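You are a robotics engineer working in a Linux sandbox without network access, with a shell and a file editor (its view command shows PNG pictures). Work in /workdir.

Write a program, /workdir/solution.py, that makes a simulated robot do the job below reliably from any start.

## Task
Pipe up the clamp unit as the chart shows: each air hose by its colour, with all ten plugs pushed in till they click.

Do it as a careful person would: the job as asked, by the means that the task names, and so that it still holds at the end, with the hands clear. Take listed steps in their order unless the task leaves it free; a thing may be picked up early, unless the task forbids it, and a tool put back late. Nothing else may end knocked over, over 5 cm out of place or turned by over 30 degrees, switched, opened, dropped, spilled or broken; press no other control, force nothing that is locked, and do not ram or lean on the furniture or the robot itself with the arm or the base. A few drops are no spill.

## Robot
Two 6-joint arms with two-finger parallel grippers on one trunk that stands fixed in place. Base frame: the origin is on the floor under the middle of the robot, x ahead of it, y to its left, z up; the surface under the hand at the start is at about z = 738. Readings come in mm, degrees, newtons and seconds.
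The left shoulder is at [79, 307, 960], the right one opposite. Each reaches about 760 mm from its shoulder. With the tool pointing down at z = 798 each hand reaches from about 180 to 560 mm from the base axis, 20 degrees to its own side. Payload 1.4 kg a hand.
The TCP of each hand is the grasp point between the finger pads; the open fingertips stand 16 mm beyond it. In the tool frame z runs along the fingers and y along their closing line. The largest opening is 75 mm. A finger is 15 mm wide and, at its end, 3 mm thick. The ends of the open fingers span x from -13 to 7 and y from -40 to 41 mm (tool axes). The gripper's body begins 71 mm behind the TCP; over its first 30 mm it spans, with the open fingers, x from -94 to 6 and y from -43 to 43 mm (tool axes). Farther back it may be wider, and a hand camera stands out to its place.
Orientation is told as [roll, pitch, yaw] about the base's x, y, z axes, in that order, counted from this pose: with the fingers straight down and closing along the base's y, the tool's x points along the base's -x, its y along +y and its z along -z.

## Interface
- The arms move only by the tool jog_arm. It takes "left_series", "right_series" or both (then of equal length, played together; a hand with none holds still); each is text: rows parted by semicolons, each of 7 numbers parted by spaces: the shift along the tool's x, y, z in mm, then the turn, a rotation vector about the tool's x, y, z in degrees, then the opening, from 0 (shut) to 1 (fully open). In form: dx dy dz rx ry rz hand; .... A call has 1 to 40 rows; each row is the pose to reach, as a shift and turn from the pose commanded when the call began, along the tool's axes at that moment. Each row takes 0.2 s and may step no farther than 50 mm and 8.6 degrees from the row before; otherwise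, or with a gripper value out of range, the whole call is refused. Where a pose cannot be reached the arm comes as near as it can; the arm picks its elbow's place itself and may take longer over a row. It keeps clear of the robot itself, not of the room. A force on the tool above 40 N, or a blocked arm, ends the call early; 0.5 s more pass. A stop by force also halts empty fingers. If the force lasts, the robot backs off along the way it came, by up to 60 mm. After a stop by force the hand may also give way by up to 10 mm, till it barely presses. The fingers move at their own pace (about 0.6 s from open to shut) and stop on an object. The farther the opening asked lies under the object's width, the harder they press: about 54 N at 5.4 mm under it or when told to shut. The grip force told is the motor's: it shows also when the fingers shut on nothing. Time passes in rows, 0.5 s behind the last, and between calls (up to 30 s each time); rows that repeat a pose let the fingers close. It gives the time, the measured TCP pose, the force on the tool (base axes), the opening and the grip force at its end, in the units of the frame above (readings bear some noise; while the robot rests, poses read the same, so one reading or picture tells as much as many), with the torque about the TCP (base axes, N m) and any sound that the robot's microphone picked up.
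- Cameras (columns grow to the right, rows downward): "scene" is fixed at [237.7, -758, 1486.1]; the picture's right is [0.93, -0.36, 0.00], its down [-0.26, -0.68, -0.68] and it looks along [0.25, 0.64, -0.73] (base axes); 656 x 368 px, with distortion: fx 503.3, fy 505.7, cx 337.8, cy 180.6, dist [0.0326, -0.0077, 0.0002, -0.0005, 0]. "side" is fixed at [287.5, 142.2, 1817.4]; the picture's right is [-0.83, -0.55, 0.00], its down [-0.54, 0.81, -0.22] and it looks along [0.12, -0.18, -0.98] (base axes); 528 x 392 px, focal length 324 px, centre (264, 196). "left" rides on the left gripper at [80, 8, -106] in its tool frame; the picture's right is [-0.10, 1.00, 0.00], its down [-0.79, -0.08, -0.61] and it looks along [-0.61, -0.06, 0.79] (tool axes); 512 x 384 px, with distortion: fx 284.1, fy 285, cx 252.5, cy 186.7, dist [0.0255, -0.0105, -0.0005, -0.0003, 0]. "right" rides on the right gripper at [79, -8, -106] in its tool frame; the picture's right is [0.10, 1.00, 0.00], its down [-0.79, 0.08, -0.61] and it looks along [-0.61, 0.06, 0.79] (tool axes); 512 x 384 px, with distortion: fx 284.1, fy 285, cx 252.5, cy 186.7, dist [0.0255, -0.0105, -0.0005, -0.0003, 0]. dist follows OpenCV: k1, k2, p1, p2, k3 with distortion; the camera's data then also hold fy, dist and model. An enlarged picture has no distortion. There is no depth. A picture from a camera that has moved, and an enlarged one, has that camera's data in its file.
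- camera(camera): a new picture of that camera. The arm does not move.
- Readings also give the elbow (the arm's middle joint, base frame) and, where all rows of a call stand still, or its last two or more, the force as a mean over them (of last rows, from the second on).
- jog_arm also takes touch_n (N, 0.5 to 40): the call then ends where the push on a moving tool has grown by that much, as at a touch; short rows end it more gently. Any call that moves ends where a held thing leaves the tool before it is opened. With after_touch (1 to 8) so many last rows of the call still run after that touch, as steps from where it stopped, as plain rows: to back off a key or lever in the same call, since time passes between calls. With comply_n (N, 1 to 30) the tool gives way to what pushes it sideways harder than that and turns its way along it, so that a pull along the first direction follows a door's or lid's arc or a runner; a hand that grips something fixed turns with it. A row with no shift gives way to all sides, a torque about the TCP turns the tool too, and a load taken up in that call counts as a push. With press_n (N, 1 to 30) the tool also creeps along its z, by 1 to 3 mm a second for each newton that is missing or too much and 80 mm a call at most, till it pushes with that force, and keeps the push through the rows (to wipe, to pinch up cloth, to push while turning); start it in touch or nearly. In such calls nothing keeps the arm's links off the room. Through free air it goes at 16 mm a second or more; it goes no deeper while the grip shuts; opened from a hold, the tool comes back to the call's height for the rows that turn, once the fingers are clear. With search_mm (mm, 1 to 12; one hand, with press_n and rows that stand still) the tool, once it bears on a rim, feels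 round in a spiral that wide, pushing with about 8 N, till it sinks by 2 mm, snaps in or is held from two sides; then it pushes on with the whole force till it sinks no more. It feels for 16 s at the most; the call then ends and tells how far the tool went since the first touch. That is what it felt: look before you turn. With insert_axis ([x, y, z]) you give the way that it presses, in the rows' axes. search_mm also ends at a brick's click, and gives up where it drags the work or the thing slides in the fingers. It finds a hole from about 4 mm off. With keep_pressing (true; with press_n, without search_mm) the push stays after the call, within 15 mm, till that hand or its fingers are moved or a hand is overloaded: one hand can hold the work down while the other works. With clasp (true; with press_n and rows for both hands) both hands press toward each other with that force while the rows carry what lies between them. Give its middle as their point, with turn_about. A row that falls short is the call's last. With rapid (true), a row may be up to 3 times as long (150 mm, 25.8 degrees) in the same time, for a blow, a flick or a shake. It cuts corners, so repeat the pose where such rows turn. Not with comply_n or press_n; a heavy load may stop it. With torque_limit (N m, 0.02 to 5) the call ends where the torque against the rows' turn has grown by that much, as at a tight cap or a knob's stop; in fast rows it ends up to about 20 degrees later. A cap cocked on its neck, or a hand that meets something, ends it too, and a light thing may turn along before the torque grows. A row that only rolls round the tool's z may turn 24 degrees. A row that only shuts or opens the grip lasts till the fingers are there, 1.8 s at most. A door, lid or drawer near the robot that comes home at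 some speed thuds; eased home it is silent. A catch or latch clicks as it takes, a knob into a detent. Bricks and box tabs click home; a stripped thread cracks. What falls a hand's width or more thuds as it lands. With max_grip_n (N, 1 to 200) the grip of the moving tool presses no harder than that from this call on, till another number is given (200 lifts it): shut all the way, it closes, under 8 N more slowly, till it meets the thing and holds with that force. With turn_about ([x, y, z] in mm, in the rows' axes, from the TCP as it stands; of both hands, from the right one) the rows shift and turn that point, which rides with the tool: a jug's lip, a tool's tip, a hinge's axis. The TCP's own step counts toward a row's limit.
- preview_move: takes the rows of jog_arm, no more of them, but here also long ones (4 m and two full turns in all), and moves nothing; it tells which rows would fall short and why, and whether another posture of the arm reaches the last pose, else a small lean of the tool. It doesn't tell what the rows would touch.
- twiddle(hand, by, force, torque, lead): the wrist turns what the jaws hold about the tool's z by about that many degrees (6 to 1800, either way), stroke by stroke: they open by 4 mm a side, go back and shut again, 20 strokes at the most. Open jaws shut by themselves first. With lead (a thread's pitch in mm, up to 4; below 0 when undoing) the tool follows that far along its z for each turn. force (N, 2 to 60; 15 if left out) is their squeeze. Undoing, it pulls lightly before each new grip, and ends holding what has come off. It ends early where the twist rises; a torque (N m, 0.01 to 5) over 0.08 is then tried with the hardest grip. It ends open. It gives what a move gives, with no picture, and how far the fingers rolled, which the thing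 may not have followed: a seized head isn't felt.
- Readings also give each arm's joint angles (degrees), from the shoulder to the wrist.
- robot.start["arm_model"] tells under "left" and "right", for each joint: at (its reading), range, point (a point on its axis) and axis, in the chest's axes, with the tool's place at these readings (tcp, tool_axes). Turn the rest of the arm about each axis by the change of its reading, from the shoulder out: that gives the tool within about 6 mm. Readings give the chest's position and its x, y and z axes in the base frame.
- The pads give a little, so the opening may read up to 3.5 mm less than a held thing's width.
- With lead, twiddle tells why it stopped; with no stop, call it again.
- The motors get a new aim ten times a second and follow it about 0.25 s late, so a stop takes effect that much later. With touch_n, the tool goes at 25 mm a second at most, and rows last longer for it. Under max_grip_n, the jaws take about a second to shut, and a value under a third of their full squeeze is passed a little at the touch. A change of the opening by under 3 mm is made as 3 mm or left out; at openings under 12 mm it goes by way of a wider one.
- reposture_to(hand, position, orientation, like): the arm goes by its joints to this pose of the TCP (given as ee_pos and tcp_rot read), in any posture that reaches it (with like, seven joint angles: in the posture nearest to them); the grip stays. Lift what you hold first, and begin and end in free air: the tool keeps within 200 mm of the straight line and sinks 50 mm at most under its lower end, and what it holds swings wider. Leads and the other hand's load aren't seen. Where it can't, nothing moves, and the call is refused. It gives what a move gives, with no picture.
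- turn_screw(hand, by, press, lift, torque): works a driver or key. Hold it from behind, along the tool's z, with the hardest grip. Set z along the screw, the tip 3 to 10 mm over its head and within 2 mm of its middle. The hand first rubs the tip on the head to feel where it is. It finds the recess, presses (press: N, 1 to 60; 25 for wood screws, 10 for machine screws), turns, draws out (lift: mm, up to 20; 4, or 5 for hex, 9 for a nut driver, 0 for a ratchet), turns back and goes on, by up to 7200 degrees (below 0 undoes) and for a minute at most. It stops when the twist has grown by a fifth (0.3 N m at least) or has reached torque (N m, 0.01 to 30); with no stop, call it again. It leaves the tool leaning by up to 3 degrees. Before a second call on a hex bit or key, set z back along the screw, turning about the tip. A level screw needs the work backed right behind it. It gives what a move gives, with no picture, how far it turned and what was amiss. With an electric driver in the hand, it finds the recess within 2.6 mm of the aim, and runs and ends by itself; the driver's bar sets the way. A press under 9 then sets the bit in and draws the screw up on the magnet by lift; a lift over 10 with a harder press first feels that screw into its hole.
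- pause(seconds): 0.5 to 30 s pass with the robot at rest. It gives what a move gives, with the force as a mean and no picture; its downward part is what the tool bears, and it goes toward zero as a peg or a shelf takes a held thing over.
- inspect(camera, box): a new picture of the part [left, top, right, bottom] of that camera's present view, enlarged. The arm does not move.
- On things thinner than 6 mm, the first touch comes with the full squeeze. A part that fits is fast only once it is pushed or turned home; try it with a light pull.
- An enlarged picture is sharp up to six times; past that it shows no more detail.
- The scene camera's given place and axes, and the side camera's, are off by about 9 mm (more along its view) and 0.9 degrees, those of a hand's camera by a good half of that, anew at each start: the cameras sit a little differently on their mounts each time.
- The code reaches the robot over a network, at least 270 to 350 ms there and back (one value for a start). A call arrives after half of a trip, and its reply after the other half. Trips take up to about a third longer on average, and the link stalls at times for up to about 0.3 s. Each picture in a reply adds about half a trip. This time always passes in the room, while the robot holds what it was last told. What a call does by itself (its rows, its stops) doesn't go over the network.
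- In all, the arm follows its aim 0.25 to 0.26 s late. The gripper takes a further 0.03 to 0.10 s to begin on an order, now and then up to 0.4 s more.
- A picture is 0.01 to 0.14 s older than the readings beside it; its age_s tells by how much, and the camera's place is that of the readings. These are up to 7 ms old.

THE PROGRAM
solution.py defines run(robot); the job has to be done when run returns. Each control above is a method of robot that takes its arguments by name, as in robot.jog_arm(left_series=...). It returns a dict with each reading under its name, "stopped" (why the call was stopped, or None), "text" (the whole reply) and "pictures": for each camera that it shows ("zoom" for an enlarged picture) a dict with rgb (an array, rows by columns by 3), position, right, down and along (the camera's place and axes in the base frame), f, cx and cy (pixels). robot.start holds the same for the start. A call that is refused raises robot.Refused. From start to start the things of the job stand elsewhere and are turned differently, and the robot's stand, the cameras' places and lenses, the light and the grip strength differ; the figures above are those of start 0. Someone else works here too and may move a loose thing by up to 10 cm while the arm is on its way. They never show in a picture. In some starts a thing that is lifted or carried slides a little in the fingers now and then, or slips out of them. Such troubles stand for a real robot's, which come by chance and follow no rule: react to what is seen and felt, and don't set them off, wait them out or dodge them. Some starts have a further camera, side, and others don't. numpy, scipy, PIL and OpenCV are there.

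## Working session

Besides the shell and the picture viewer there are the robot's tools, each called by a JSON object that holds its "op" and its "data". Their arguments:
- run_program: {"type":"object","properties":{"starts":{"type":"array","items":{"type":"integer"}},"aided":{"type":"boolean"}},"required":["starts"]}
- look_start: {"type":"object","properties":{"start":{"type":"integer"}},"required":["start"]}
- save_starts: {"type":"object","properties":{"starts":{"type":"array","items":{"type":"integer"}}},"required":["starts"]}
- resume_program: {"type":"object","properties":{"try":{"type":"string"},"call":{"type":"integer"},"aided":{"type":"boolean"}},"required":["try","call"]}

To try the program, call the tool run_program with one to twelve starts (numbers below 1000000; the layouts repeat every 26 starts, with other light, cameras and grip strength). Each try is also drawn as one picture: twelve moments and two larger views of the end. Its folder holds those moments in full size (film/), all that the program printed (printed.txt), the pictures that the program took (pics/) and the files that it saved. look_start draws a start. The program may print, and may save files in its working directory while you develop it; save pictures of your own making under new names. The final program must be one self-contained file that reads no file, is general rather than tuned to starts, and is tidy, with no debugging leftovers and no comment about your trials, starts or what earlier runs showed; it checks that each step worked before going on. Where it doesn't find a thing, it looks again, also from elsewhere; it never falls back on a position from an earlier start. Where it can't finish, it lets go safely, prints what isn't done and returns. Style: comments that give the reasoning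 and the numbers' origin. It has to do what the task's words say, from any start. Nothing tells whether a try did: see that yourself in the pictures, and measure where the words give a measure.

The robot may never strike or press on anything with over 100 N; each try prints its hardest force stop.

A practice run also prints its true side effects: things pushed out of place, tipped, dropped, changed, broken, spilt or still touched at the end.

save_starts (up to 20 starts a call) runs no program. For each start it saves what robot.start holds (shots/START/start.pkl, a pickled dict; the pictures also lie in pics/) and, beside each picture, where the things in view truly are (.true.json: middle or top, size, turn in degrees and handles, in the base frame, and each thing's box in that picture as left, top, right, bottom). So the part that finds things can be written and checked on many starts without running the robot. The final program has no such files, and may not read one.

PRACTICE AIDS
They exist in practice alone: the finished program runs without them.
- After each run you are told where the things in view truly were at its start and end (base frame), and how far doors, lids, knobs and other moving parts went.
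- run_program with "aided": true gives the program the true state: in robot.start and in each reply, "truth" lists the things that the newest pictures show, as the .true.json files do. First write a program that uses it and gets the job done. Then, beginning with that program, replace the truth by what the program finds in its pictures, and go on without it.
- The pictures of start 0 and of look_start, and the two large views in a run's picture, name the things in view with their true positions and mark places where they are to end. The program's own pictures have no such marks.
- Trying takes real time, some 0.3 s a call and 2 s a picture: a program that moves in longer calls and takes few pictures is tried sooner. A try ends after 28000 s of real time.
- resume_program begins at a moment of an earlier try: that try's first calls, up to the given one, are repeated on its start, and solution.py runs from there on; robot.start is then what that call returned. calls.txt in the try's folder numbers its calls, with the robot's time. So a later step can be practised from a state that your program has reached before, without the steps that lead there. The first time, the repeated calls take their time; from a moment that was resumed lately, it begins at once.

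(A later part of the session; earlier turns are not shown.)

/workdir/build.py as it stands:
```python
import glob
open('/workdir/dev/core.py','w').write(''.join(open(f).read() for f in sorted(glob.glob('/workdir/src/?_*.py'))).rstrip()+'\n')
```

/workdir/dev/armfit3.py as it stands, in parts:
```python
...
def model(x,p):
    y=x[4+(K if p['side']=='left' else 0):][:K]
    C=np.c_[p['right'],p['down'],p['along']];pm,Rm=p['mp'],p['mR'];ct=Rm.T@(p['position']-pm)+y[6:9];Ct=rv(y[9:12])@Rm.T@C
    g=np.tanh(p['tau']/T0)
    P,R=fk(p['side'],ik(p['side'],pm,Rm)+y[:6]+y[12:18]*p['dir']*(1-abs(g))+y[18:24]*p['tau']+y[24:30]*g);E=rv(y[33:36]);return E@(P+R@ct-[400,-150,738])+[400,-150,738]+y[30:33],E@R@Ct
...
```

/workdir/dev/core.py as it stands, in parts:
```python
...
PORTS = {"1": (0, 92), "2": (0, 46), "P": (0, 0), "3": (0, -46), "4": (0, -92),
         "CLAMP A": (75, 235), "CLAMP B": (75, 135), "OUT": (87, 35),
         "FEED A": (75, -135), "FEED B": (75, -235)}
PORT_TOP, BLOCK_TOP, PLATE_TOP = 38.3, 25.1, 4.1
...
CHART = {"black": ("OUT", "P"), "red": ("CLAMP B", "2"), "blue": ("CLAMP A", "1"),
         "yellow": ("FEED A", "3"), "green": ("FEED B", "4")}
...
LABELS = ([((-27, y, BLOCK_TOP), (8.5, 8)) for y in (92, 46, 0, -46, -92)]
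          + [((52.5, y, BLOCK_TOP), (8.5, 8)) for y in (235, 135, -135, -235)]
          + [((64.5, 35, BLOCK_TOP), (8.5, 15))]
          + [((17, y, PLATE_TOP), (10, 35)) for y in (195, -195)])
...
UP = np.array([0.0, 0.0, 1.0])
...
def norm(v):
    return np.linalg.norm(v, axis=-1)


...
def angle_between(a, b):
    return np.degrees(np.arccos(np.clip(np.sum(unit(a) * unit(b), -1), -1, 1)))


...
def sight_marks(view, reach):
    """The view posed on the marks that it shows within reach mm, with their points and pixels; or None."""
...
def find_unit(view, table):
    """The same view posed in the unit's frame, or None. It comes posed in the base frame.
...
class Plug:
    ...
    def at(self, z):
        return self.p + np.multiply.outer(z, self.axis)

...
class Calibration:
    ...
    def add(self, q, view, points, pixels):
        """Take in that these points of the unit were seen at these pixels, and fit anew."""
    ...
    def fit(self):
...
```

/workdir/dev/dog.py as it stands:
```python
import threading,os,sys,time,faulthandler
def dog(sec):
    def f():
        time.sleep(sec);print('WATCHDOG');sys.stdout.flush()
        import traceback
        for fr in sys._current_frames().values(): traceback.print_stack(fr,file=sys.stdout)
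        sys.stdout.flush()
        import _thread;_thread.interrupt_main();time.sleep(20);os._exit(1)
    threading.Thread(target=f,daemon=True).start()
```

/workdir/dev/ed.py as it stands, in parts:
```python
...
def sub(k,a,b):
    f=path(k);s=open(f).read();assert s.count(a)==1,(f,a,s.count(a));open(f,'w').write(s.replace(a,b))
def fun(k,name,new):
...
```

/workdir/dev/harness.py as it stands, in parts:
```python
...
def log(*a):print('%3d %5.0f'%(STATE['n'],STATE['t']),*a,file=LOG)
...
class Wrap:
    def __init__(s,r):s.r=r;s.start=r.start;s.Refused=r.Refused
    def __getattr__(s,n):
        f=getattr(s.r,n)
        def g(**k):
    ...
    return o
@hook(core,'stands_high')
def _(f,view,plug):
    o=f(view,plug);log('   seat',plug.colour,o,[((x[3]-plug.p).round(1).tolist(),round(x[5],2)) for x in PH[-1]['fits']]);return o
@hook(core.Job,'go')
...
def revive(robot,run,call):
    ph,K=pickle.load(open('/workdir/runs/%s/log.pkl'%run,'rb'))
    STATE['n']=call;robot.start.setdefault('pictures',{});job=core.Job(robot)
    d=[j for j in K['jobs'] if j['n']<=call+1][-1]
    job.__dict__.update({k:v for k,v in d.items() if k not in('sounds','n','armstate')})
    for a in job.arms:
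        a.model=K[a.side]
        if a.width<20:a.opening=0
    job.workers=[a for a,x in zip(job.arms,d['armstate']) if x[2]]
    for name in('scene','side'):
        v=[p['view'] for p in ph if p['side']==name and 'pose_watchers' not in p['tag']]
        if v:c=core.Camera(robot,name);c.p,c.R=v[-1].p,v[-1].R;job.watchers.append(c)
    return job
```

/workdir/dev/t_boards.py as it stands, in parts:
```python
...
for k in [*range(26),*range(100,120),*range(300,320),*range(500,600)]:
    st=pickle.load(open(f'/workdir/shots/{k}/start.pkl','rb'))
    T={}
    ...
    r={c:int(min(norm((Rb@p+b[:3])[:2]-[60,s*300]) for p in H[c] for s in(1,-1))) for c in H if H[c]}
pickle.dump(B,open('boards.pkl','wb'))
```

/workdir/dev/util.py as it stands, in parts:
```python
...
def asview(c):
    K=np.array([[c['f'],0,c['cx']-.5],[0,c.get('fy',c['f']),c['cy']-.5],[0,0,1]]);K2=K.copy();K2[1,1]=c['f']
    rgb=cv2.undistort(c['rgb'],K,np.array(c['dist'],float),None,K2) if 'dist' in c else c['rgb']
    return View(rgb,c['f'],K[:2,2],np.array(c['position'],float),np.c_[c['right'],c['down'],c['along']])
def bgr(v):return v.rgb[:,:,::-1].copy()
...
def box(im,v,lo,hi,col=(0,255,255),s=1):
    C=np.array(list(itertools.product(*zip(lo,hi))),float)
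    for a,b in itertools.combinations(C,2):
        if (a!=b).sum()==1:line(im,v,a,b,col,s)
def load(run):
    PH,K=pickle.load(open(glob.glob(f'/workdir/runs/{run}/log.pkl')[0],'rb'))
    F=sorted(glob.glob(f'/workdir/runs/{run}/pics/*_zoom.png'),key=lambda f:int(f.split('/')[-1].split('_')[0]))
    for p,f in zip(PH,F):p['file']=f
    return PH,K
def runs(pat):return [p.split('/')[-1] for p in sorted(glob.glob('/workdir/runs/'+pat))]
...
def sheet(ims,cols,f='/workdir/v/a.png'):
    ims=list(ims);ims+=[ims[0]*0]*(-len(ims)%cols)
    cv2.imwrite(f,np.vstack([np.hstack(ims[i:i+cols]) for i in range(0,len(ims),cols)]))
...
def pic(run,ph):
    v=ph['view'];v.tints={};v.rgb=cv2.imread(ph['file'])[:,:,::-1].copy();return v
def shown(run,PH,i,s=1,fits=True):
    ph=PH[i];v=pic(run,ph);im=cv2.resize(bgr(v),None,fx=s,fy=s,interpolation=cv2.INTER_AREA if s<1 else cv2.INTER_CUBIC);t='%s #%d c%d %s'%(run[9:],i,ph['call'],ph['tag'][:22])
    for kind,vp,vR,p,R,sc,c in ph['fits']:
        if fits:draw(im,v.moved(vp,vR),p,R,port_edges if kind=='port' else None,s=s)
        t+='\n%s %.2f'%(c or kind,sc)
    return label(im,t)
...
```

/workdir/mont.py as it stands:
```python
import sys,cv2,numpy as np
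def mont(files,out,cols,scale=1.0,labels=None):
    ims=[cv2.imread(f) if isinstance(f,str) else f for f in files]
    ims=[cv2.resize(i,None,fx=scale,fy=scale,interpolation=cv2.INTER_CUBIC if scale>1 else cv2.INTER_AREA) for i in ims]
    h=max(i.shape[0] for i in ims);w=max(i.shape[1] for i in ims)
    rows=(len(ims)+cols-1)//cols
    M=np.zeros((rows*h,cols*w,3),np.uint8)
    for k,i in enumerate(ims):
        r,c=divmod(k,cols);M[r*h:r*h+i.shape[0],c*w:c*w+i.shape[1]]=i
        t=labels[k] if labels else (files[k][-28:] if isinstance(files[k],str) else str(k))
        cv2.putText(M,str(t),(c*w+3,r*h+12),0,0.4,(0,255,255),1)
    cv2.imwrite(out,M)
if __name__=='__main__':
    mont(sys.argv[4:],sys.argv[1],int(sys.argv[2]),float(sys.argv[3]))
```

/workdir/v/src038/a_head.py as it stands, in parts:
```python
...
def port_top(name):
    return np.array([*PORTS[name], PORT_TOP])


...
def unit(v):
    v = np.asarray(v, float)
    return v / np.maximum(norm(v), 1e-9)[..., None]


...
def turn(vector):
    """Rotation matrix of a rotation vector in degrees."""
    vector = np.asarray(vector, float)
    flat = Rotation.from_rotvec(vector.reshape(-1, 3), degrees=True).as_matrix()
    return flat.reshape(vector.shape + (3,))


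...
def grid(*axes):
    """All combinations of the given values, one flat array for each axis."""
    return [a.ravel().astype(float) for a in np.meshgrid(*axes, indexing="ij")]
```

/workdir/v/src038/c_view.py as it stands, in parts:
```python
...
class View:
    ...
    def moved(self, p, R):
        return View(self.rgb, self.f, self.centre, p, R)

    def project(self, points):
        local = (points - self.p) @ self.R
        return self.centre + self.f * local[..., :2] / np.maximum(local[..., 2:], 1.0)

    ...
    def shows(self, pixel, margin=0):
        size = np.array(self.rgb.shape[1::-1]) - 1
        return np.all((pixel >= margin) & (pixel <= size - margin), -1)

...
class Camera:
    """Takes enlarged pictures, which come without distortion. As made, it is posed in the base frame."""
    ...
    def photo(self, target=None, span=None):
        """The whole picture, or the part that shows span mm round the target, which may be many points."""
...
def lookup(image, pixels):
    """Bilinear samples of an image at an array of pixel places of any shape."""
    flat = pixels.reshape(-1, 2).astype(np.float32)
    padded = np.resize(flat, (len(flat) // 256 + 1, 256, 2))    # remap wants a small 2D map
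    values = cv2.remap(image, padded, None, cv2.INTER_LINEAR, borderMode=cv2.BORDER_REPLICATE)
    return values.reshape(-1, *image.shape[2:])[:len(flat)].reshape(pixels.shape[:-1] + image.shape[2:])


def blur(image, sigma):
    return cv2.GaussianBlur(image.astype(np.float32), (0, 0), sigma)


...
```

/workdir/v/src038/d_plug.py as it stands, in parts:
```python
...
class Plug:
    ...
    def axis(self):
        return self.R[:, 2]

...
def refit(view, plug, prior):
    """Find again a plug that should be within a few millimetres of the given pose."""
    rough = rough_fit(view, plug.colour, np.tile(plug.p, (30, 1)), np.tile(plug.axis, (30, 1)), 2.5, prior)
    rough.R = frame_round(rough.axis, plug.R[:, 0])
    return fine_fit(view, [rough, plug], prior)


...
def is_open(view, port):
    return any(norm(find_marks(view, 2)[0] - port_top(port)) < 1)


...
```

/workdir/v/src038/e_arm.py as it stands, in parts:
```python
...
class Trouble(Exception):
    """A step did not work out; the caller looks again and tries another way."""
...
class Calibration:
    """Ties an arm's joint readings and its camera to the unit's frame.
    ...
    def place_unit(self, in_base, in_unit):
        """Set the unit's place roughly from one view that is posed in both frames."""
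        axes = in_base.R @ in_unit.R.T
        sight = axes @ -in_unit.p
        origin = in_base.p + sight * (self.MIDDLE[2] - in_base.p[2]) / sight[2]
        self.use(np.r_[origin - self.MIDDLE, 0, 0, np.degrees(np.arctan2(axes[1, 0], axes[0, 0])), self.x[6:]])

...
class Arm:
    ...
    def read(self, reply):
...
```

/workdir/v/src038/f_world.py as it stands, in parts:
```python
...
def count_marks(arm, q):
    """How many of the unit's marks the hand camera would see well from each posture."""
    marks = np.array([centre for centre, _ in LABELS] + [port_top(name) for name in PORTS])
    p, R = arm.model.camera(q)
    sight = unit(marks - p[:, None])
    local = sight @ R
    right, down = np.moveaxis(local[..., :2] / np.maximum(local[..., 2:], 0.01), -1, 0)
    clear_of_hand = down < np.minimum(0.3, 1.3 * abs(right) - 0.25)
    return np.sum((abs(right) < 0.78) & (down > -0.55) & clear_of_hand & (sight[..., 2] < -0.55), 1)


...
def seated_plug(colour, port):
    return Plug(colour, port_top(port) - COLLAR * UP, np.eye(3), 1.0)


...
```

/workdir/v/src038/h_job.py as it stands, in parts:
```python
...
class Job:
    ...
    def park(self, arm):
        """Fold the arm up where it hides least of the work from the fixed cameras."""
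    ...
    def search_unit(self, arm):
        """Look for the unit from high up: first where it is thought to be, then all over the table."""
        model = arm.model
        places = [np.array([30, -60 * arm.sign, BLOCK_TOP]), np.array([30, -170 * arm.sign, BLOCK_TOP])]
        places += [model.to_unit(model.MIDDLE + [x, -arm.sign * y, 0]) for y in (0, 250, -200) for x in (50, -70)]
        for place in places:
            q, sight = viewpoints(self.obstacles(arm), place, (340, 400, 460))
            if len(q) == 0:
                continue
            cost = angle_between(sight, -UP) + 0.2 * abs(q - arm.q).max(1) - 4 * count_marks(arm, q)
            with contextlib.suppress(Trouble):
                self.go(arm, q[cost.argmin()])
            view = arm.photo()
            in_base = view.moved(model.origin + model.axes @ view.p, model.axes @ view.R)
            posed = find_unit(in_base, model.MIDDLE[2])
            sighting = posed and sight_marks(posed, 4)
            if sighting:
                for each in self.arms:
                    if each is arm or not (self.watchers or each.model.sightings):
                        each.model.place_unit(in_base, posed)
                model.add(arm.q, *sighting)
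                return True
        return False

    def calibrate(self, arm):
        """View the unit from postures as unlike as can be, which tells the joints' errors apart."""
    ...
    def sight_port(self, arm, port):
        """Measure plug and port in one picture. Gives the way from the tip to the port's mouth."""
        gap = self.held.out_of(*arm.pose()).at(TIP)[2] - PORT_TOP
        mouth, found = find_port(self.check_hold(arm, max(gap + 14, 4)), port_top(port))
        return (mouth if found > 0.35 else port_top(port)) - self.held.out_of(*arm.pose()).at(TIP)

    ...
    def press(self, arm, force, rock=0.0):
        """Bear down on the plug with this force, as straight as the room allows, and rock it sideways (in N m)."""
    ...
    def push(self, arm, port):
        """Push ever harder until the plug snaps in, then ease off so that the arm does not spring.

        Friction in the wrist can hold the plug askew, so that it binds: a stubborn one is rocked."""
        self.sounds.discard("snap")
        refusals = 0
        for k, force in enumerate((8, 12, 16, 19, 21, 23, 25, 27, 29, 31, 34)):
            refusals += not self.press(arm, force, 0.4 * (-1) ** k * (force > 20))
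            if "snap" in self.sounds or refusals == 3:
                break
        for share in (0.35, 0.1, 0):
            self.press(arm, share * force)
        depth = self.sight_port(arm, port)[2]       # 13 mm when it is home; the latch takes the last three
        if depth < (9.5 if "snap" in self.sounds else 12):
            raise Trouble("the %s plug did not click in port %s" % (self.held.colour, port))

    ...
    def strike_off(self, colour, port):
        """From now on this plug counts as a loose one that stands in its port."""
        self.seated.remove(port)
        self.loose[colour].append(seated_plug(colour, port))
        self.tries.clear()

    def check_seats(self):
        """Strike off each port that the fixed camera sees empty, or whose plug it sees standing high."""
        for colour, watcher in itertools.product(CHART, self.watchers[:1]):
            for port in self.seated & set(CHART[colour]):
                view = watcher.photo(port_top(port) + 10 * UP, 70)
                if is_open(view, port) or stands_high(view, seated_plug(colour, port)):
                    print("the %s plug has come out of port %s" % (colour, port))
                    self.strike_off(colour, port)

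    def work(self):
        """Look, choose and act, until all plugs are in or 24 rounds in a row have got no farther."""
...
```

```bash
cd /workdir; cat src/c_view.py; sed -n 1,100p src/a_head.py
```

```text
# ---------------------------------------------------------------------------
# Pictures, and finding the unit in them.
# ---------------------------------------------------------------------------
class View:
    """An undistorted picture with its camera: place p and axes R (right, down, along)."""

    def __init__(self, rgb, f, centre, p, R):
        self.rgb, self.f, self.centre, self.p, self.R = rgb, f, np.asarray(centre, float), p, R
        self.tints = {}

    def smooth(self):
        return blur(self.rgb, 0.7)

    def moved(self, p, R):
        return View(self.rgb, self.f, self.centre, p, R)

    def project(self, points):
        local = (points - self.p) @ self.R
        return self.centre + self.f * local[..., :2] / np.maximum(local[..., 2:], 1.0)

    def ray(self, pixel):
        offset = (np.asarray(pixel, float) - self.centre) / self.f
        return unit(offset @ self.R[:, :2].T + self.R[:, 2])

    def shows(self, pixel, margin=0):
        size = np.array(self.rgb.shape[1::-1]) - 1
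        return np.all((pixel >= margin) & (pixel <= size - margin), -1)

    def top_view(self, image, centre, half, step):
        """The image as seen from straight above on the level plane through centre."""
        xs, ys = (np.arange(-round(h / step), round(h / step) + 1) * step for h in half)
        points = np.stack(np.broadcast_arrays(xs[:, None], ys, 0.0), -1) + centre
        pixels = self.project(points)
        return lookup(image, pixels), points, self.shows(pixels)


class Camera:
    """Takes enlarged pictures, which come without distortion. As made, it is posed in the base frame."""

    def __init__(self, robot, name):
        picture = robot.start["pictures"].get(name) or robot.camera(camera=name)["pictures"][name]
        self.robot, self.name = robot, name
        self.size = np.array(picture["rgb"].shape[1::-1], float)
        self.f, self.centre = picture["f"], [picture["cx"], picture["cy"]]
        self.p = np.array(picture["position"], float)
        self.R = turn(turn_vector(np.column_stack([picture["right"], picture["down"], picture["along"]])))

    def photo(self, target=None, span=None):
        """The whole picture, or the part that shows span mm round the target, which may be many points."""
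        box = np.r_[0, 0, self.size]
        if target is not None:
            depth = max(np.mean((target - self.p) @ self.R[:, 2]), 50)
            pixels = View(None, self.f, self.centre, self.p, self.R).project(np.atleast_2d(target))
            size = self.size * np.clip(max((np.ptp(pixels, 0) + span * self.f / depth) / self.size), 1 / 6, 1)
            corner = np.clip((pixels.min(0) + pixels.max(0) - size) / 2, 0, self.size - size)
            box = np.r_[corner, corner + size]
        picture = self.robot.inspect(camera=self.name, box=[int(round(b)) for b in box])["pictures"]["zoom"]
        return View(np.ascontiguousarray(picture["rgb"]), picture["f"],
                    [picture["cx"] - 0.5, picture["cy"] - 0.5], self.p, self.R)


def lookup(image, pixels):
    """Bilinear samples of an image at an array of pixel places of any shape."""
    flat = pixels.reshape(-1, 2).astype(np.float32)
    padded = np.resize(flat, (len(flat) // 256 + 1, 256, 2))    # remap wants a small 2D map
    values = cv2.remap(image, padded, None, cv2.INTER_LINEAR, borderMode=cv2.BORDER_REPLICATE)
    return values.reshape(-1, *image.shape[2:])[:len(flat)].reshape(pixels.shape[:-1] + image.shape[2:])


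def blur(image, sigma):
    return cv2.GaussianBlur(image.astype(np.float32), (0, 0), sigma)


def disc(radius):
    size = 2 * max(1, int(round(radius))) + 1
    return cv2.getStructuringElement(cv2.MORPH_ELLIPSE, (size, size))


def find_marks(view, reach):
    """Labels and port holes within reach mm of where the view expects them: points, pixels."""
    step = 0.5
    grey = view.rgb.min(2).astype(np.float32)
    marks = [(np.array(c, float), np.array(h, float), False) for c, h in LABELS]
    marks += [(port_top(name), np.full(2, HOLE_RADIUS), True) for name in PORTS]
    points, pixels = [], []
    for centre, half, is_hole in marks:
        sight = view.p - centre
        if unit(sight)[2] < 0.4 or not view.shows(view.project(centre + np.outer([1, -1], [*half, 0])), 6).all():
            continue
        border = np.round(half) + (2 if is_hole else 3)
        x, y = np.meshgrid(*(np.arange(-b, b + step, step) for b in border), indexing="ij")
        patch = view.top_view(grey, centre, border + reach, step)[0]
        if is_hole:
            pattern = np.clip((np.hypot(x, y) - HOLE_RADIUS) / step + 0.5, 0, 1)
        else:                                       # wipe out the writing, leaving a white box
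            pattern = np.clip(np.minimum(half[0] - abs(x), half[1] - abs(y)) / step + 0.5, 0, 1)
            patch = cv2.morphologyEx(patch, cv2.MORPH_CLOSE, disc(2 / step))
        pattern = blur(pattern, max(0.6, 0.6 * norm(sight) / view.f / step))
        match = cv2.matchTemplate(patch, pattern, cv2.TM_CCOEFF_NORMED)
        i, j = np.unravel_index(match.argmax(), match.shape)
        if match[i, j] < 0.75 or min(i, j) == 0 or max(i, j) == len(match) - 1:
            continue
        shift = np.array([i + vertex(*match[i - 1:i + 2, j]), j + vertex(*match[i, j - 1:j + 2])]) * step - reach
        points.append(centre)
        pixels.append(view.project(centre + [*shift, 0]))
    return np.reshape(points, (-1, 3)), np.reshape(pixels, (-1, 2))


def vertex(before, peak, after):
    """Offset of the top of a parabola through three neighbouring samples."""
    return 0.5 * (after - before) / np.maximum(2 * peak - before - after, 1e-9)


def resect(view, points, pixels):
    """Move the camera so that the points fall on the pixels. Gives the view and each miss in mm.

    The camera's height and tilt are known to some 15 mm and 4 degrees even before calibration."""
    scale = norm(points - view.p)[:, None] / view.f

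    def posed(x):
        return view.moved(view.p + x[:3], turn(x[3:]) @ view.R)

    def residual(x):
        return np.r_[((posed(x).project(points) - pixels) * scale).ravel(), x / [60, 60, 30, 8, 8, 20]]

    fit = least_squares(residual, np.zeros(6), loss="soft_l1", max_nfev=30)
    return posed(fit.x), norm(fit.fun[:-6].reshape(-1, 2))


def sight_marks(view, reach):
    """The view posed on the marks that it shows within reach mm, with their points and pixels; or None."""
    for reach in (reach, 4, 2):
        points, pixels = find_marks(view, reach)
        if len(points) < 5:
            return None
        view, miss = resect(view, points, pixels)
    good = miss < 0.4 + 0.4 * norm(points - view.p) / view.f
    return (view, points[good], pixels[good]) if good.sum() >= 5 else None


def find_unit(view, table):
    """The same view posed in the unit's frame, or None. It comes posed in the base frame.

    Dark signs on white are picked out in a top view. Each pair of them is tried as a pair
    of the unit's labels, and the best guesses are checked on label edges and port holes."""
    step = 1.5
    grey = view.rgb.min(2).astype(np.float32)
    top, places, seen = view.top_view(grey, np.array([450, 0, table + BLOCK_TOP]), (380, 750), step)
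    wiped = cv2.morphologyEx(top, cv2.MORPH_CLOSE, disc(4.5 / step))
    white = blur(wiped, 3 / step)
    signs = (blur(wiped - top, 3 / step) + 0.5 * (white - blur(wiped, 10 / step))) * white * seen
    peaks = np.argwhere((signs == cv2.dilate(signs, disc(12 / step))) & (signs > 0))
    peaks = peaks[np.argsort(-signs[tuple(peaks.T)])[:90]]
    if len(peaks) < 4:
        return None
    spots = places[tuple(peaks.T)]
    found = spots[:, 0] + 1j * spots[:, 1]           # complex numbers make turning a product
    labels = np.array([centre for centre, _ in LABELS[:10]])
    model = labels[:, 0] + 1j * labels[:, 1]
    guesses = []
    for a, b in ((0, 2), (1, 3), (2, 4), (0, 4), (0, 6), (4, 7), (5, 6), (7, 8), (6, 7)):
        factor = (found[None] - found[:, None]) / (model[b] - model[a])
        i, j = np.nonzero((abs(abs(factor) - 1) < 0.2) & (abs(np.angle(factor)) < 1.35))
        guesses.append(found[i, None] + factor[i, j, None] * (model - model[a]))
    guesses = np.concatenate(guesses)
    gaps = abs(guesses[:, :, None] - found)
    best, best_count = None, 7                       # eight marks do not line up by chance
    for k in np.argsort(-np.exp(-(gaps.min(2) / 8) ** 2).sum(1))[:12]:
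        hit = gaps[k].min(1) < 12
        factor = (guesses[k, 0] - guesses[k, 4]) / (model[0] - model[4])
        origin = guesses[k, 2] - factor * model[2]
        back = about(2, -np.angle(factor))
        posed = view.moved(back @ (view.p - [origin.real, origin.imag, table]), back @ view.R)
        posed = resect(posed, labels[hit], view.project(spots[gaps[k].argmin(1)[hit]]))[0]
        sighting = sight_marks(posed, 8)
        if sighting and len(sighting[1]) > best_count:
            best, best_count = sighting[0], len(sighting[1])
        if best_count >= 16:
            break
    return best


"""Pipe up the clamp unit: five air hoses, ten push-in plugs.

Each arm first calibrates its joints and its hand camera against the labels and
port holes of the unit. All further work is done in the unit's own frame. A plug
is taken from the side, so that the hand camera sees its nipple in profile; it is
measured in the fingers, set into its port by eye and pushed until it snaps in.

Lengths are in mm, angles in degrees and forces in N, unless a comment says otherwise.
"""
import collections
import contextlib
import copy
import functools
import itertools

import cv2
import numpy as np
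from scipy.linalg import block_diag
from scipy.optimize import least_squares
from scipy.spatial.transform import Rotation

# ---------------------------------------------------------------------------
# The unit. Its frame has the origin on the table under port P, x away from the
# robot, y to the left and z up. The sizes were measured by photogrammetry.
# ---------------------------------------------------------------------------
PORTS = {"1": (0, 92), "2": (0, 46), "P": (0, 0), "3": (0, -46), "4": (0, -92),
         "CLAMP A": (75, 235), "CLAMP B": (75, 135), "OUT": (87, 35),
         "FEED A": (75, -135), "FEED B": (75, -235)}
PORT_TOP, BLOCK_TOP, PLATE_TOP = 38.3, 25.1, 4.1
KNOB = (82, -36, 35.6)

# What the chart says, the port of the back row first.
CHART = {"black": ("OUT", "P"), "red": ("CLAMP B", "2"), "blue": ("CLAMP A", "1"),
         "yellow": ("FEED A", "3"), "green": ("FEED B", "4")}

# White labels: centre, then half the size along x and y.
LABELS = ([((-27, y, BLOCK_TOP), (8.5, 8)) for y in (92, 46, 0, -46, -92)]
          + [((52.5, y, BLOCK_TOP), (8.5, 8)) for y in (235, 135, -135, -235)]
          + [((64.5, 35, BLOCK_TOP), (8.5, 15))]
          + [((17, y, PLATE_TOP), (10, 35)) for y in (195, -195)])
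HOLE_RADIUS = 4.3

UP = np.array([0.0, 0.0, 1.0])


def port_top(name):
    return np.array([*PORTS[name], PORT_TOP])


# ---------------------------------------------------------------------------
# Small geometry. Everything takes stacks of vectors or matrices as well.
# ---------------------------------------------------------------------------
def norm(v):
    return np.linalg.norm(v, axis=-1)


def unit(v):
    v = np.asarray(v, float)
    return v / np.maximum(norm(v), 1e-9)[..., None]


def apply(R, v):
    return np.einsum("...ij,...j->...i", R, v)


def turn(vector):
    """Rotation matrix of a rotation vector in degrees."""
    vector = np.asarray(vector, float)
    flat = Rotation.from_rotvec(vector.reshape(-1, 3), degrees=True).as_matrix()
    return flat.reshape(vector.shape + (3,))


def turn_vector(R):
    return Rotation.from_matrix(R).as_rotvec(degrees=True)


def about(axis, angle):
    """Rotation matrix about the coordinate axis 0, 1 or 2; the angle is in radians."""
    c, s = np.cos(angle), np.sin(angle)
    i, j = (axis + 1) % 3, (axis + 2) % 3
    R = np.zeros(np.shape(angle) + (3, 3))
    R[..., axis, axis] = 1
    R[..., i, i], R[..., i, j], R[..., j, i], R[..., j, j] = c, -s, s, c
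    return R


def angle_between(a, b):
    return np.degrees(np.arccos(np.clip(np.sum(unit(a) * unit(b), -1), -1, 1)))


def bearing(directions, reference):
    """The angle from the reference to each direction as seen from above, between -180 and 180."""
    return np.degrees(np.arctan2(np.cross(reference, directions)[..., 2], (reference * directions)[..., :2].sum(-1)))


def grid(*axes):
    """All combinations of the given values, one flat array for each axis."""
    return [a.ravel().astype(float) for a in np.meshgrid(*axes, indexing="ij")]
```

```bash
cd /workdir/dev; cat > t_graz.py <<'E'
from util import *
import core,inspect
B=pickle.load(open('boards.pkl','rb'))
E=[]
for k in [*range(26),*range(100,120),*range(300,320),*range(500,600)]:
    st=pickle.load(open(f'/workdir/shots/{k}/start.pkl','rb'));c=st['pictures']['scene']
    o=B[k][0][:3] if k in B else np.array([430,-150,740]);d=np.array(c['position'])-o
    E.append((90-angle_between(d,UP),k,norm(d),'side' in st['pictures'],c['f'],c['rgb'].shape))
E.sort();print(np.percentile([e[0] for e in E],[0,5,10,25,50,75,100]),np.mean([e[3] for e in E]))
src=inspect.getsource(core.find_marks)
for e in E[:14]+[e for e in E if e[1]==585]:
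    st=pickle.load(open(f'/workdir/shots/{e[1]}/start.pkl','rb'));v=asview(st['pictures']['scene']);o=[]
    for th in('0.4','0.25'):
        exec(src.replace('< 0.4','< '+th),core.__dict__);u=find_unit(v,738);o.append(u and len(sight_marks(u,3)[1]))
    print('%.0f %d %.0f %s %.0f %s'%e,o)
for r in runs('03[578]_*'):
    PH,K=load(r);print(r[2:3]+r[9:],sorted({p['side'][:2] for p in PH if p['tag'].startswith(('measure','scan')) and p['side'][0]=='s'}),end=' ')
E
python3 t_graz.py
```

```text
[17.3 22.3 24.3 28.  39.  48.1 61.9] 1.0
17 502 1074 True 503 (368, 656, 3) [None, 10]
19 596 978 True 503 (368, 656, 3) [None, 13]
20 519 972 True 503 (368, 656, 3) [None, 11]
21 503 958 True 503 (368, 656, 3) [None, 11]
21 544 877 True 503 (368, 656, 3) [None, 14]
21 550 1007 True 503 (368, 656, 3) [None, 10]
22 108 1024 True 503 (368, 656, 3) [None, 12]
22 11 842 True 503 (368, 656, 3) [None, 12]
22 520 872 True 503 (368, 656, 3) [None, 17]
22 531 847 True 503 (368, 656, 3) [None, None]
23 110 839 True 503 (368, 656, 3) [None, 14]
23 516 962 True 503 (368, 656, 3) [None, None]
23 310 896 True 503 (368, 656, 3) [None, 14]
23 583 866 True 503 (368, 656, 3) [None, 19]
29 585 1257 True 503 (368, 656, 3) [None, None]
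5102 ['si'] 512 ['sc', 'si'] 52 ['sc', 'si'] 5200 ['sc', 'si'] 5201 ['sc'] 5204 ['sc', 'si'] 5205 ['sc', 'si'] 5209 ['si'] 521 ['sc', 'si'] 5211 ['sc', 'si'] 54 ['sc', 'si'] 58 ['si'] 7102 ['si'] 7111 ['sc', 'si'] 7112 ['sc', 'si'] 7200 ['sc', 'si'] 7201 ['sc'] 7302 ['sc', 'si'] 7308 ['sc', 'si'] 7320 ['sc', 'si'] 7321 ['sc', 'si'] 7322 ['sc', 'si'] 7323 ['si'] 78 ['si'] 8320 ['sc', 'si'] 8323 ['si'] 8400 ['si'] 8401 ['sc', 'si'] 8402 ['sc', 'si'] 8403 ['sc', 'si'] 8404 ['si'] 8405 ['si'] 8406 ['sc', 'si'] 8407 ['sc', 'si'] 8408 ['sc'] 88 ['si'] 
```

```bash
cd /workdir/dev; python3 - <<'E'
from util import *
for r in runs('03[3578]_*'):
    PH,K=load(r)
    if K['jobs'][-1].get('fixed')!=['scene','side']:print(r,K['jobs'][-1].get('fixed'))
ims=[]
for r in('037_start201','038_start408'):
    PH,K=load(r);ims+=[cv2.resize(shown(r,PH,i),(390,260)) for i,p in enumerate(PH) if p['side']=='side'][:1]
for r in('037_start102','035_start209','038_start8','038_start323','038_start400','038_start404','038_start405'):
    PH,K=load(r);ims+=[cv2.resize(shown(r,PH,i),(390,260)) for i,p in enumerate(PH) if p['side']=='scene'][:1];print(cv2.imread(PH[0]['file']).shape)
ims+=[cv2.resize(cv2.imread(f'/workdir/shots/{k}/pics/000_side.png'),(390,260)) for k in (502,503,596)]
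sheet(ims,4)
E
```

```text
(373, 656, 3)
(373, 656, 3)
(373, 656, 3)
(373, 656, 3)
(373, 656, 3)
(373, 656, 3)
(373, 656, 3)
```

View /workdir/v/a.png

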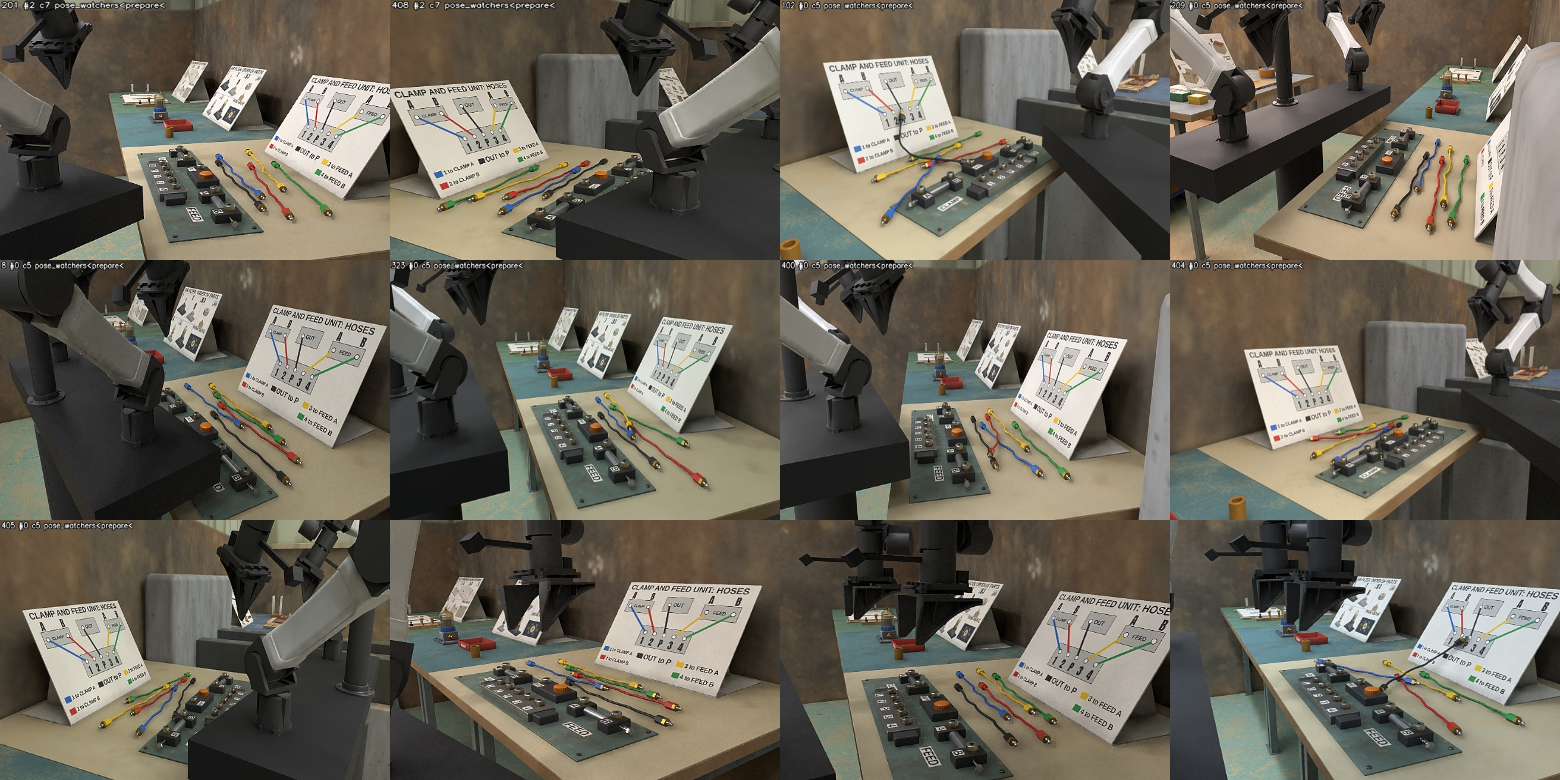

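```bash
cd /workdir/dev; cat ed.py; cat > e.py <<'E'
from ed import *
sub('c','unit(sight)[2] < 0.4','unit(sight)[2] < 0.25')
sub('c','def find_unit(view, table):','''def line_up(view):
    """The view turned by up to 3 degrees, so that it expects its labels where it shows bright boxes."""
    grey = blur(view.rgb.min(2), 0.5)
    rim = np.array([(x, y, 0) for x in (-1, 0, 1) for y in (-1, 0, 1) if x or y])
    shifts = np.transpose(grid(*2 * [np.arange(-0.05 * view.f, 0.05 * view.f)]))
    merit = -(norm(shifts) / (0.01 * view.f)) ** 2
    for centre, half in LABELS:
        inside, outside = (lookup(grey, view.project(centre + rim * np.add([*half, 0], margin)) + shifts[:, None])
                           for margin in (-1.5, 3))
        merit += np.clip(np.percentile(inside - outside, 25, axis=1), 0, 60)
    right, down = np.degrees(shifts[merit.argmax()] / view.f)
    return view.moved(view.p, view.R @ turn([down, -right, 0]))


def find_unit(view, table):''')
E
python3 e.py; cd ..; python3 build.py; cd dev; cat > t_graz.py <<'E'
from util import *
o=[];ims=[]
for r in runs('03[578]_*'):
    PH,K=load(r);m=max((K['left'],K['right']),key=lambda m:len(m.sightings))
    for name in('scene','side'):
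        P=[p for p in PH if p['side']==name];v=pic(r,P[0]);L=m.LEAN.T@m.axes
        v0=v.moved((v.p-m.origin)@L,L.T@v.R);v1=line_up(v0);s=sight_marks(v1,6)
        T=np.array([[200,0,8],[0,0,38],[200,250,8],[200,-250,8.]])
        ref=v.moved(P[-1]['view'].p,P[-1]['view'].R) if len(P)>1 else s and s[0]
        e=lambda w:norm(w.project(T)-ref.project(T)).max()*norm(v1.p)/v.f if ref else -1
        o.append(e(v0))
        if len(P)==1 or not s or e(v1)>8:print(r,name,len(P)>1,'elev %.0f err %.0f -> %.0f'%(90-angle_between(v0.p,UP),e(v0),e(v1)),s and (len(s[1]),round(e(s[0]),1)))
        if not s:
            im=cv2.resize(bgr(v),None,fx=2,fy=2)
            for c,h in LABELS:box(im,v1,np.subtract(c,[*h,0]),np.add(c,[*h,0]),s=2)
            u=(2*v1.project(np.array([40,0,20.]))).astype(int);ims.append(cv2.warpAffine(im,np.array([[1.,0,260-u[0]],[0,1,170-u[1]]]),(520,340)))
print(np.percentile(o,[50,90,100]))
ims and sheet(ims[:9],3)
E
python3 t_graz.py
```

```text
import re,glob
def path(k):return glob.glob('/workdir/src/%s_*.py'%k)[0]
def sub(k,a,b):
    f=path(k);s=open(f).read();assert s.count(a)==1,(f,a,s.count(a));open(f,'w').write(s.replace(a,b))
def fun(k,name,new):
    f=path(k);L=open(f).read().split('\n')
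    I=[i for i,l in enumerate(L) if re.match(r' *(def|class) %s\b'%name,l)];assert len(I)==1,(name,I)
    i=I[0];ind=len(L[i])-len(L[i].lstrip());j=i+1
    while j<len(L) and (not L[j].strip() or len(L[j])-len(L[j].lstrip())>ind):j+=1
    k=j
    while not L[k-1].strip():k-=1
    L[i:(k if new.strip() else j)]=new.strip('\n').rstrip().split('\n') if new.strip() else []
    open(f,'w').write('\n'.join(L))
035_start102 scene False elev 24 err 35 -> 11 (18, np.float64(0.0))
035_start200 scene True elev 42 err 10 -> 8 (19, np.float64(0.5))
035_start201 scene True elev 44 err 15 -> 8 (20, np.float64(0.3))
035_start201 side False elev 22 err 18 -> 3 (11, np.float64(0.0))
035_start209 scene False elev 23 err 19 -> 4 (17, np.float64(0.0))
035_start211 scene True elev 27 err 19 -> 9 (18, np.float64(0.2))
035_start8 scene False elev 30 err 30 -> 14 (9, np.float64(0.0))
037_start102 scene False elev 24 err 35 -> 11 (18, np.float64(0.0))
037_start112 scene True elev 39 err 8 -> 10 (20, np.float64(0.3))
037_start201 scene True elev 44 err 16 -> 9 (20, np.float64(0.3))
037_start201 side False elev 22 err 17 -> 4 (11, np.float64(0.0))
037_start302 scene True elev 55 err 14 -> 12 (18, np.float64(0.3))
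037_start320 scene True elev 28 err 35 -> 15 (15, np.float64(0.3))
037_start321 scene True elev 47 err 26 -> 11 (10, np.float64(0.3))
037_start321 side True elev 30 err 21 -> 10 (18, np.float64(0.3))
037_start323 scene False elev 22 err 9 -> 5 (18, np.float64(0.0))
037_start8 scene False elev 30 err 31 -> 14 (9, np.float64(0.0))
038_start320 scene True elev 28 err 34 -> 14 (15, np.float64(0.3))
038_start323 scene False elev 22 err 9 -> 7 (18, np.float64(0.0))
038_start400 scene False elev 21 err 24 -> 8 (13, np.float64(0.0))
038_start404 scene False elev 20 err 15 -> 4 (13, np.float64(0.0))
038_start405 scene False elev 21 err 22 -> 5 (14, np.float64(0.0))
038_start408 scene True elev 42 err 31 -> 11 (12, np.float64(0.8))
038_start408 side False elev 22 err 10 -> 3 (8, np.float64(0.0))
038_start8 scene False elev 30 err -1 -> -1 None
[16.9 30.5 35.5]
```

View /workdir/v/a.png

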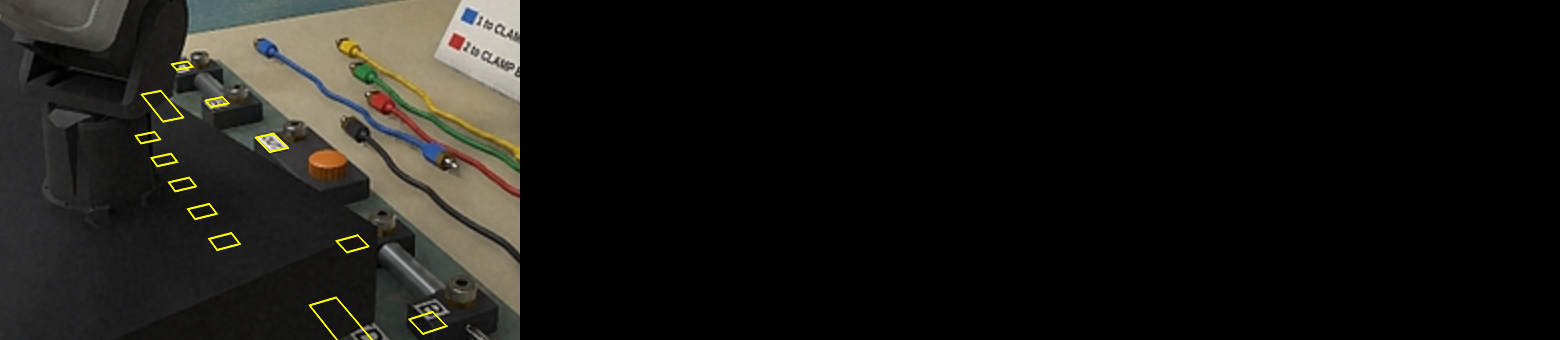

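```bash
cd /workdir/dev; cat > e.py <<'E'
from ed import *
fun('h','pose_watchers','''
    def glance(self):
        """Tell the arms roughly where the unit is, if a fixed camera can make it out."""
        for name in self.fixed:
            whole = Camera(self.robot, name).photo()
            posed = find_unit(whole, Calibration.MIDDLE[2])
            if posed:
                for arm in self.arms:
                    arm.model.place_unit(whole, posed)
                return
''')
sub('h',"if each is arm or not (self.watchers or each.model.sightings):","if not each.model.sightings:")
fun('h','prepare','''
    def pose_watcher(self, name, model):
        """A fixed camera posed in the unit's frame: roughly by an arm's calibration, then on the marks that it shows."""
        camera, level = Camera(self.robot, name), model.LEAN.T @ model.axes
        camera.p, camera.R = (camera.p - model.origin) @ level, level.T @ camera.R
        view = line_up(camera.photo(MARKS, 150))
        sightings = [sighting for reach in (6, 12, 20) if (sighting := sight_marks(view, reach))]
        view, marks, _ = max(sightings, key=lambda sighting: len(sighting[1]), default=(view, [], []))
        camera.p, camera.R, camera.marks_seen = view.p, view.R, len(marks)
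        return camera

    def prepare(self):
        for arm in self.arms:
            arm.opening = 0                         # shut fingers hide least of the picture
            self.park(arm)
        self.glance()
        for arm in sorted(self.arms, key=lambda arm: arm.sign * arm.model.origin[1]):
            self.calibrate(arm)
            self.park(arm)
        self.workers = [arm for arm in self.arms if len(arm.model.sightings) >= 4]
        if not self.workers:
            raise Trouble("the clamp unit is not found")
        watchers = [self.pose_watcher(name, self.workers[0].model) for name in self.fixed]
        self.watchers = sorted(watchers, key=lambda camera: -min(camera.marks_seen, 16))     # a free, steep view first
''')
sub('a','HOLE_RADIUS = 4.3\n','''HOLE_RADIUS = 4.3
MARKS = np.array([centre for centre, _ in LABELS] + [(*place, PORT_TOP) for place in PORTS.values()])
''')
sub('f','''    marks = np.array([centre for centre, _ in LABELS] + [port_top(name) for name in PORTS])
    p, R = arm.model.camera(q)
    sight = unit(marks - p[:, None])''','''    p, R = arm.model.camera(q)
    sight = unit(MARKS - p[:, None])''')
sub('c','''picture["along"]])))
''','''picture["along"]])))
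        self.marks_seen = 0                         # how many of the unit's marks a fixed camera is posed on
''')
fun('d','stands_high','''
def stands_high(views, seated):
    """Whether the clearest of the pictures shows that this plug is not home. One that is reads within 2 mm."""
    def prior(p, axis):
        return np.concatenate([(p - seated.p) / [1, 1, 8], axis[..., :2] / 0.02], -1)

    fits = [refit(view, Plug(seated.colour, seated.at(rise), seated.R), prior) for view in views for rise in (0, 6, 12)]
    found = max(fits, key=lambda fit: fit.score, default=seated)
    return found.score > 0.48 and found.p[2] - seated.p[2] > 3
''')
fun('h','check_seats','''
    def check_seats(self):
        """Strike off each port that a fixed camera sees empty, or whose plug it sees standing high."""
        for colour in CHART:
            for port in self.seated & set(CHART[colour]):
                views = [watcher.photo(port_top(port) + 10 * UP, 70) for watcher in self.watchers if watcher.marks_seen]
                if any(is_open(view, port) for view in views) or stands_high(views, seated_plug(colour, port)):
                    print("the %s plug has come out of port %s" % (colour, port))
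                    self.strike_off(colour, port)
''')
sub('h','''        for share in (0.35, 0.1, 0):
            self.press(arm, share * force)
        depth = self.sight_port(arm, port)[2]       # 13 mm when it is home; the latch takes the last three
''','''        if force < 20:                              # the latch takes up to 3 mm before the plug is home
            self.press(arm, 19)
        for share in (0.35, 0.1, 0):
            self.press(arm, share * force)
        depth = self.sight_port(arm, port)[2]       # 13 mm when it is home
''')
E
python3 e.py; cd ..; python3 build.py; cd dev; sed -i 's/s=sight_marks(v1,6)/s=max([x for x in [sight_marks(v1,r) for r in(6,12,20)] if x],key=lambda x:len(x[1]),default=None)/; s/len(P)==1 or not s or e(v1)>8/not s or e(s[0])>1.5 or len(s[1])<10/' t_graz.py; python3 t_graz.py; python3 - <<'E'
s=open('harness.py').read()
s=s.replace("o=f(view,plug);log('   seat',plug.colour,o,[((x[3]-plug.p).round(1).tolist(),round(x[5],2)) for x in PH[-1]['fits']]);return o","o=f(view,plug);x=max(PH[-1]['fits'],key=lambda x:x[5],default=None);x and log('   seat',plug.colour,o,[((x[3]-plug.p).round(1).tolist(),round(x[5],2))]);return o")
s=s.replace("def __init__(s,r):s.r=r;s.start=r.start;s.Refused=r.Refused","def __init__(s,r):\n        s.r=r;s.start=dict(r.start);s.Refused=r.Refused\n        if STATE.get('noside'):s.start['pictures']={k:v for k,v in r.start['pictures'].items() if k!='side'}")
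open('harness.py','w').write(s)
E
cat ../solution.py
```

```text
035_start8 scene False elev 30 err 30 -> 14 (9, np.float64(0.0))
037_start8 scene False elev 30 err 31 -> 14 (9, np.float64(0.0))
038_start408 side False elev 22 err 10 -> 3 (8, np.float64(0.0))
038_start8 scene False elev 30 err 36 -> 15 (9, np.float64(0.0))
[17.5 31.  36.4]
import sys;sys.path.insert(0,'/workdir/dev')
import harness,core
def run(robot):harness.guard(robot,lambda r,k:core.run(r),3300)
```

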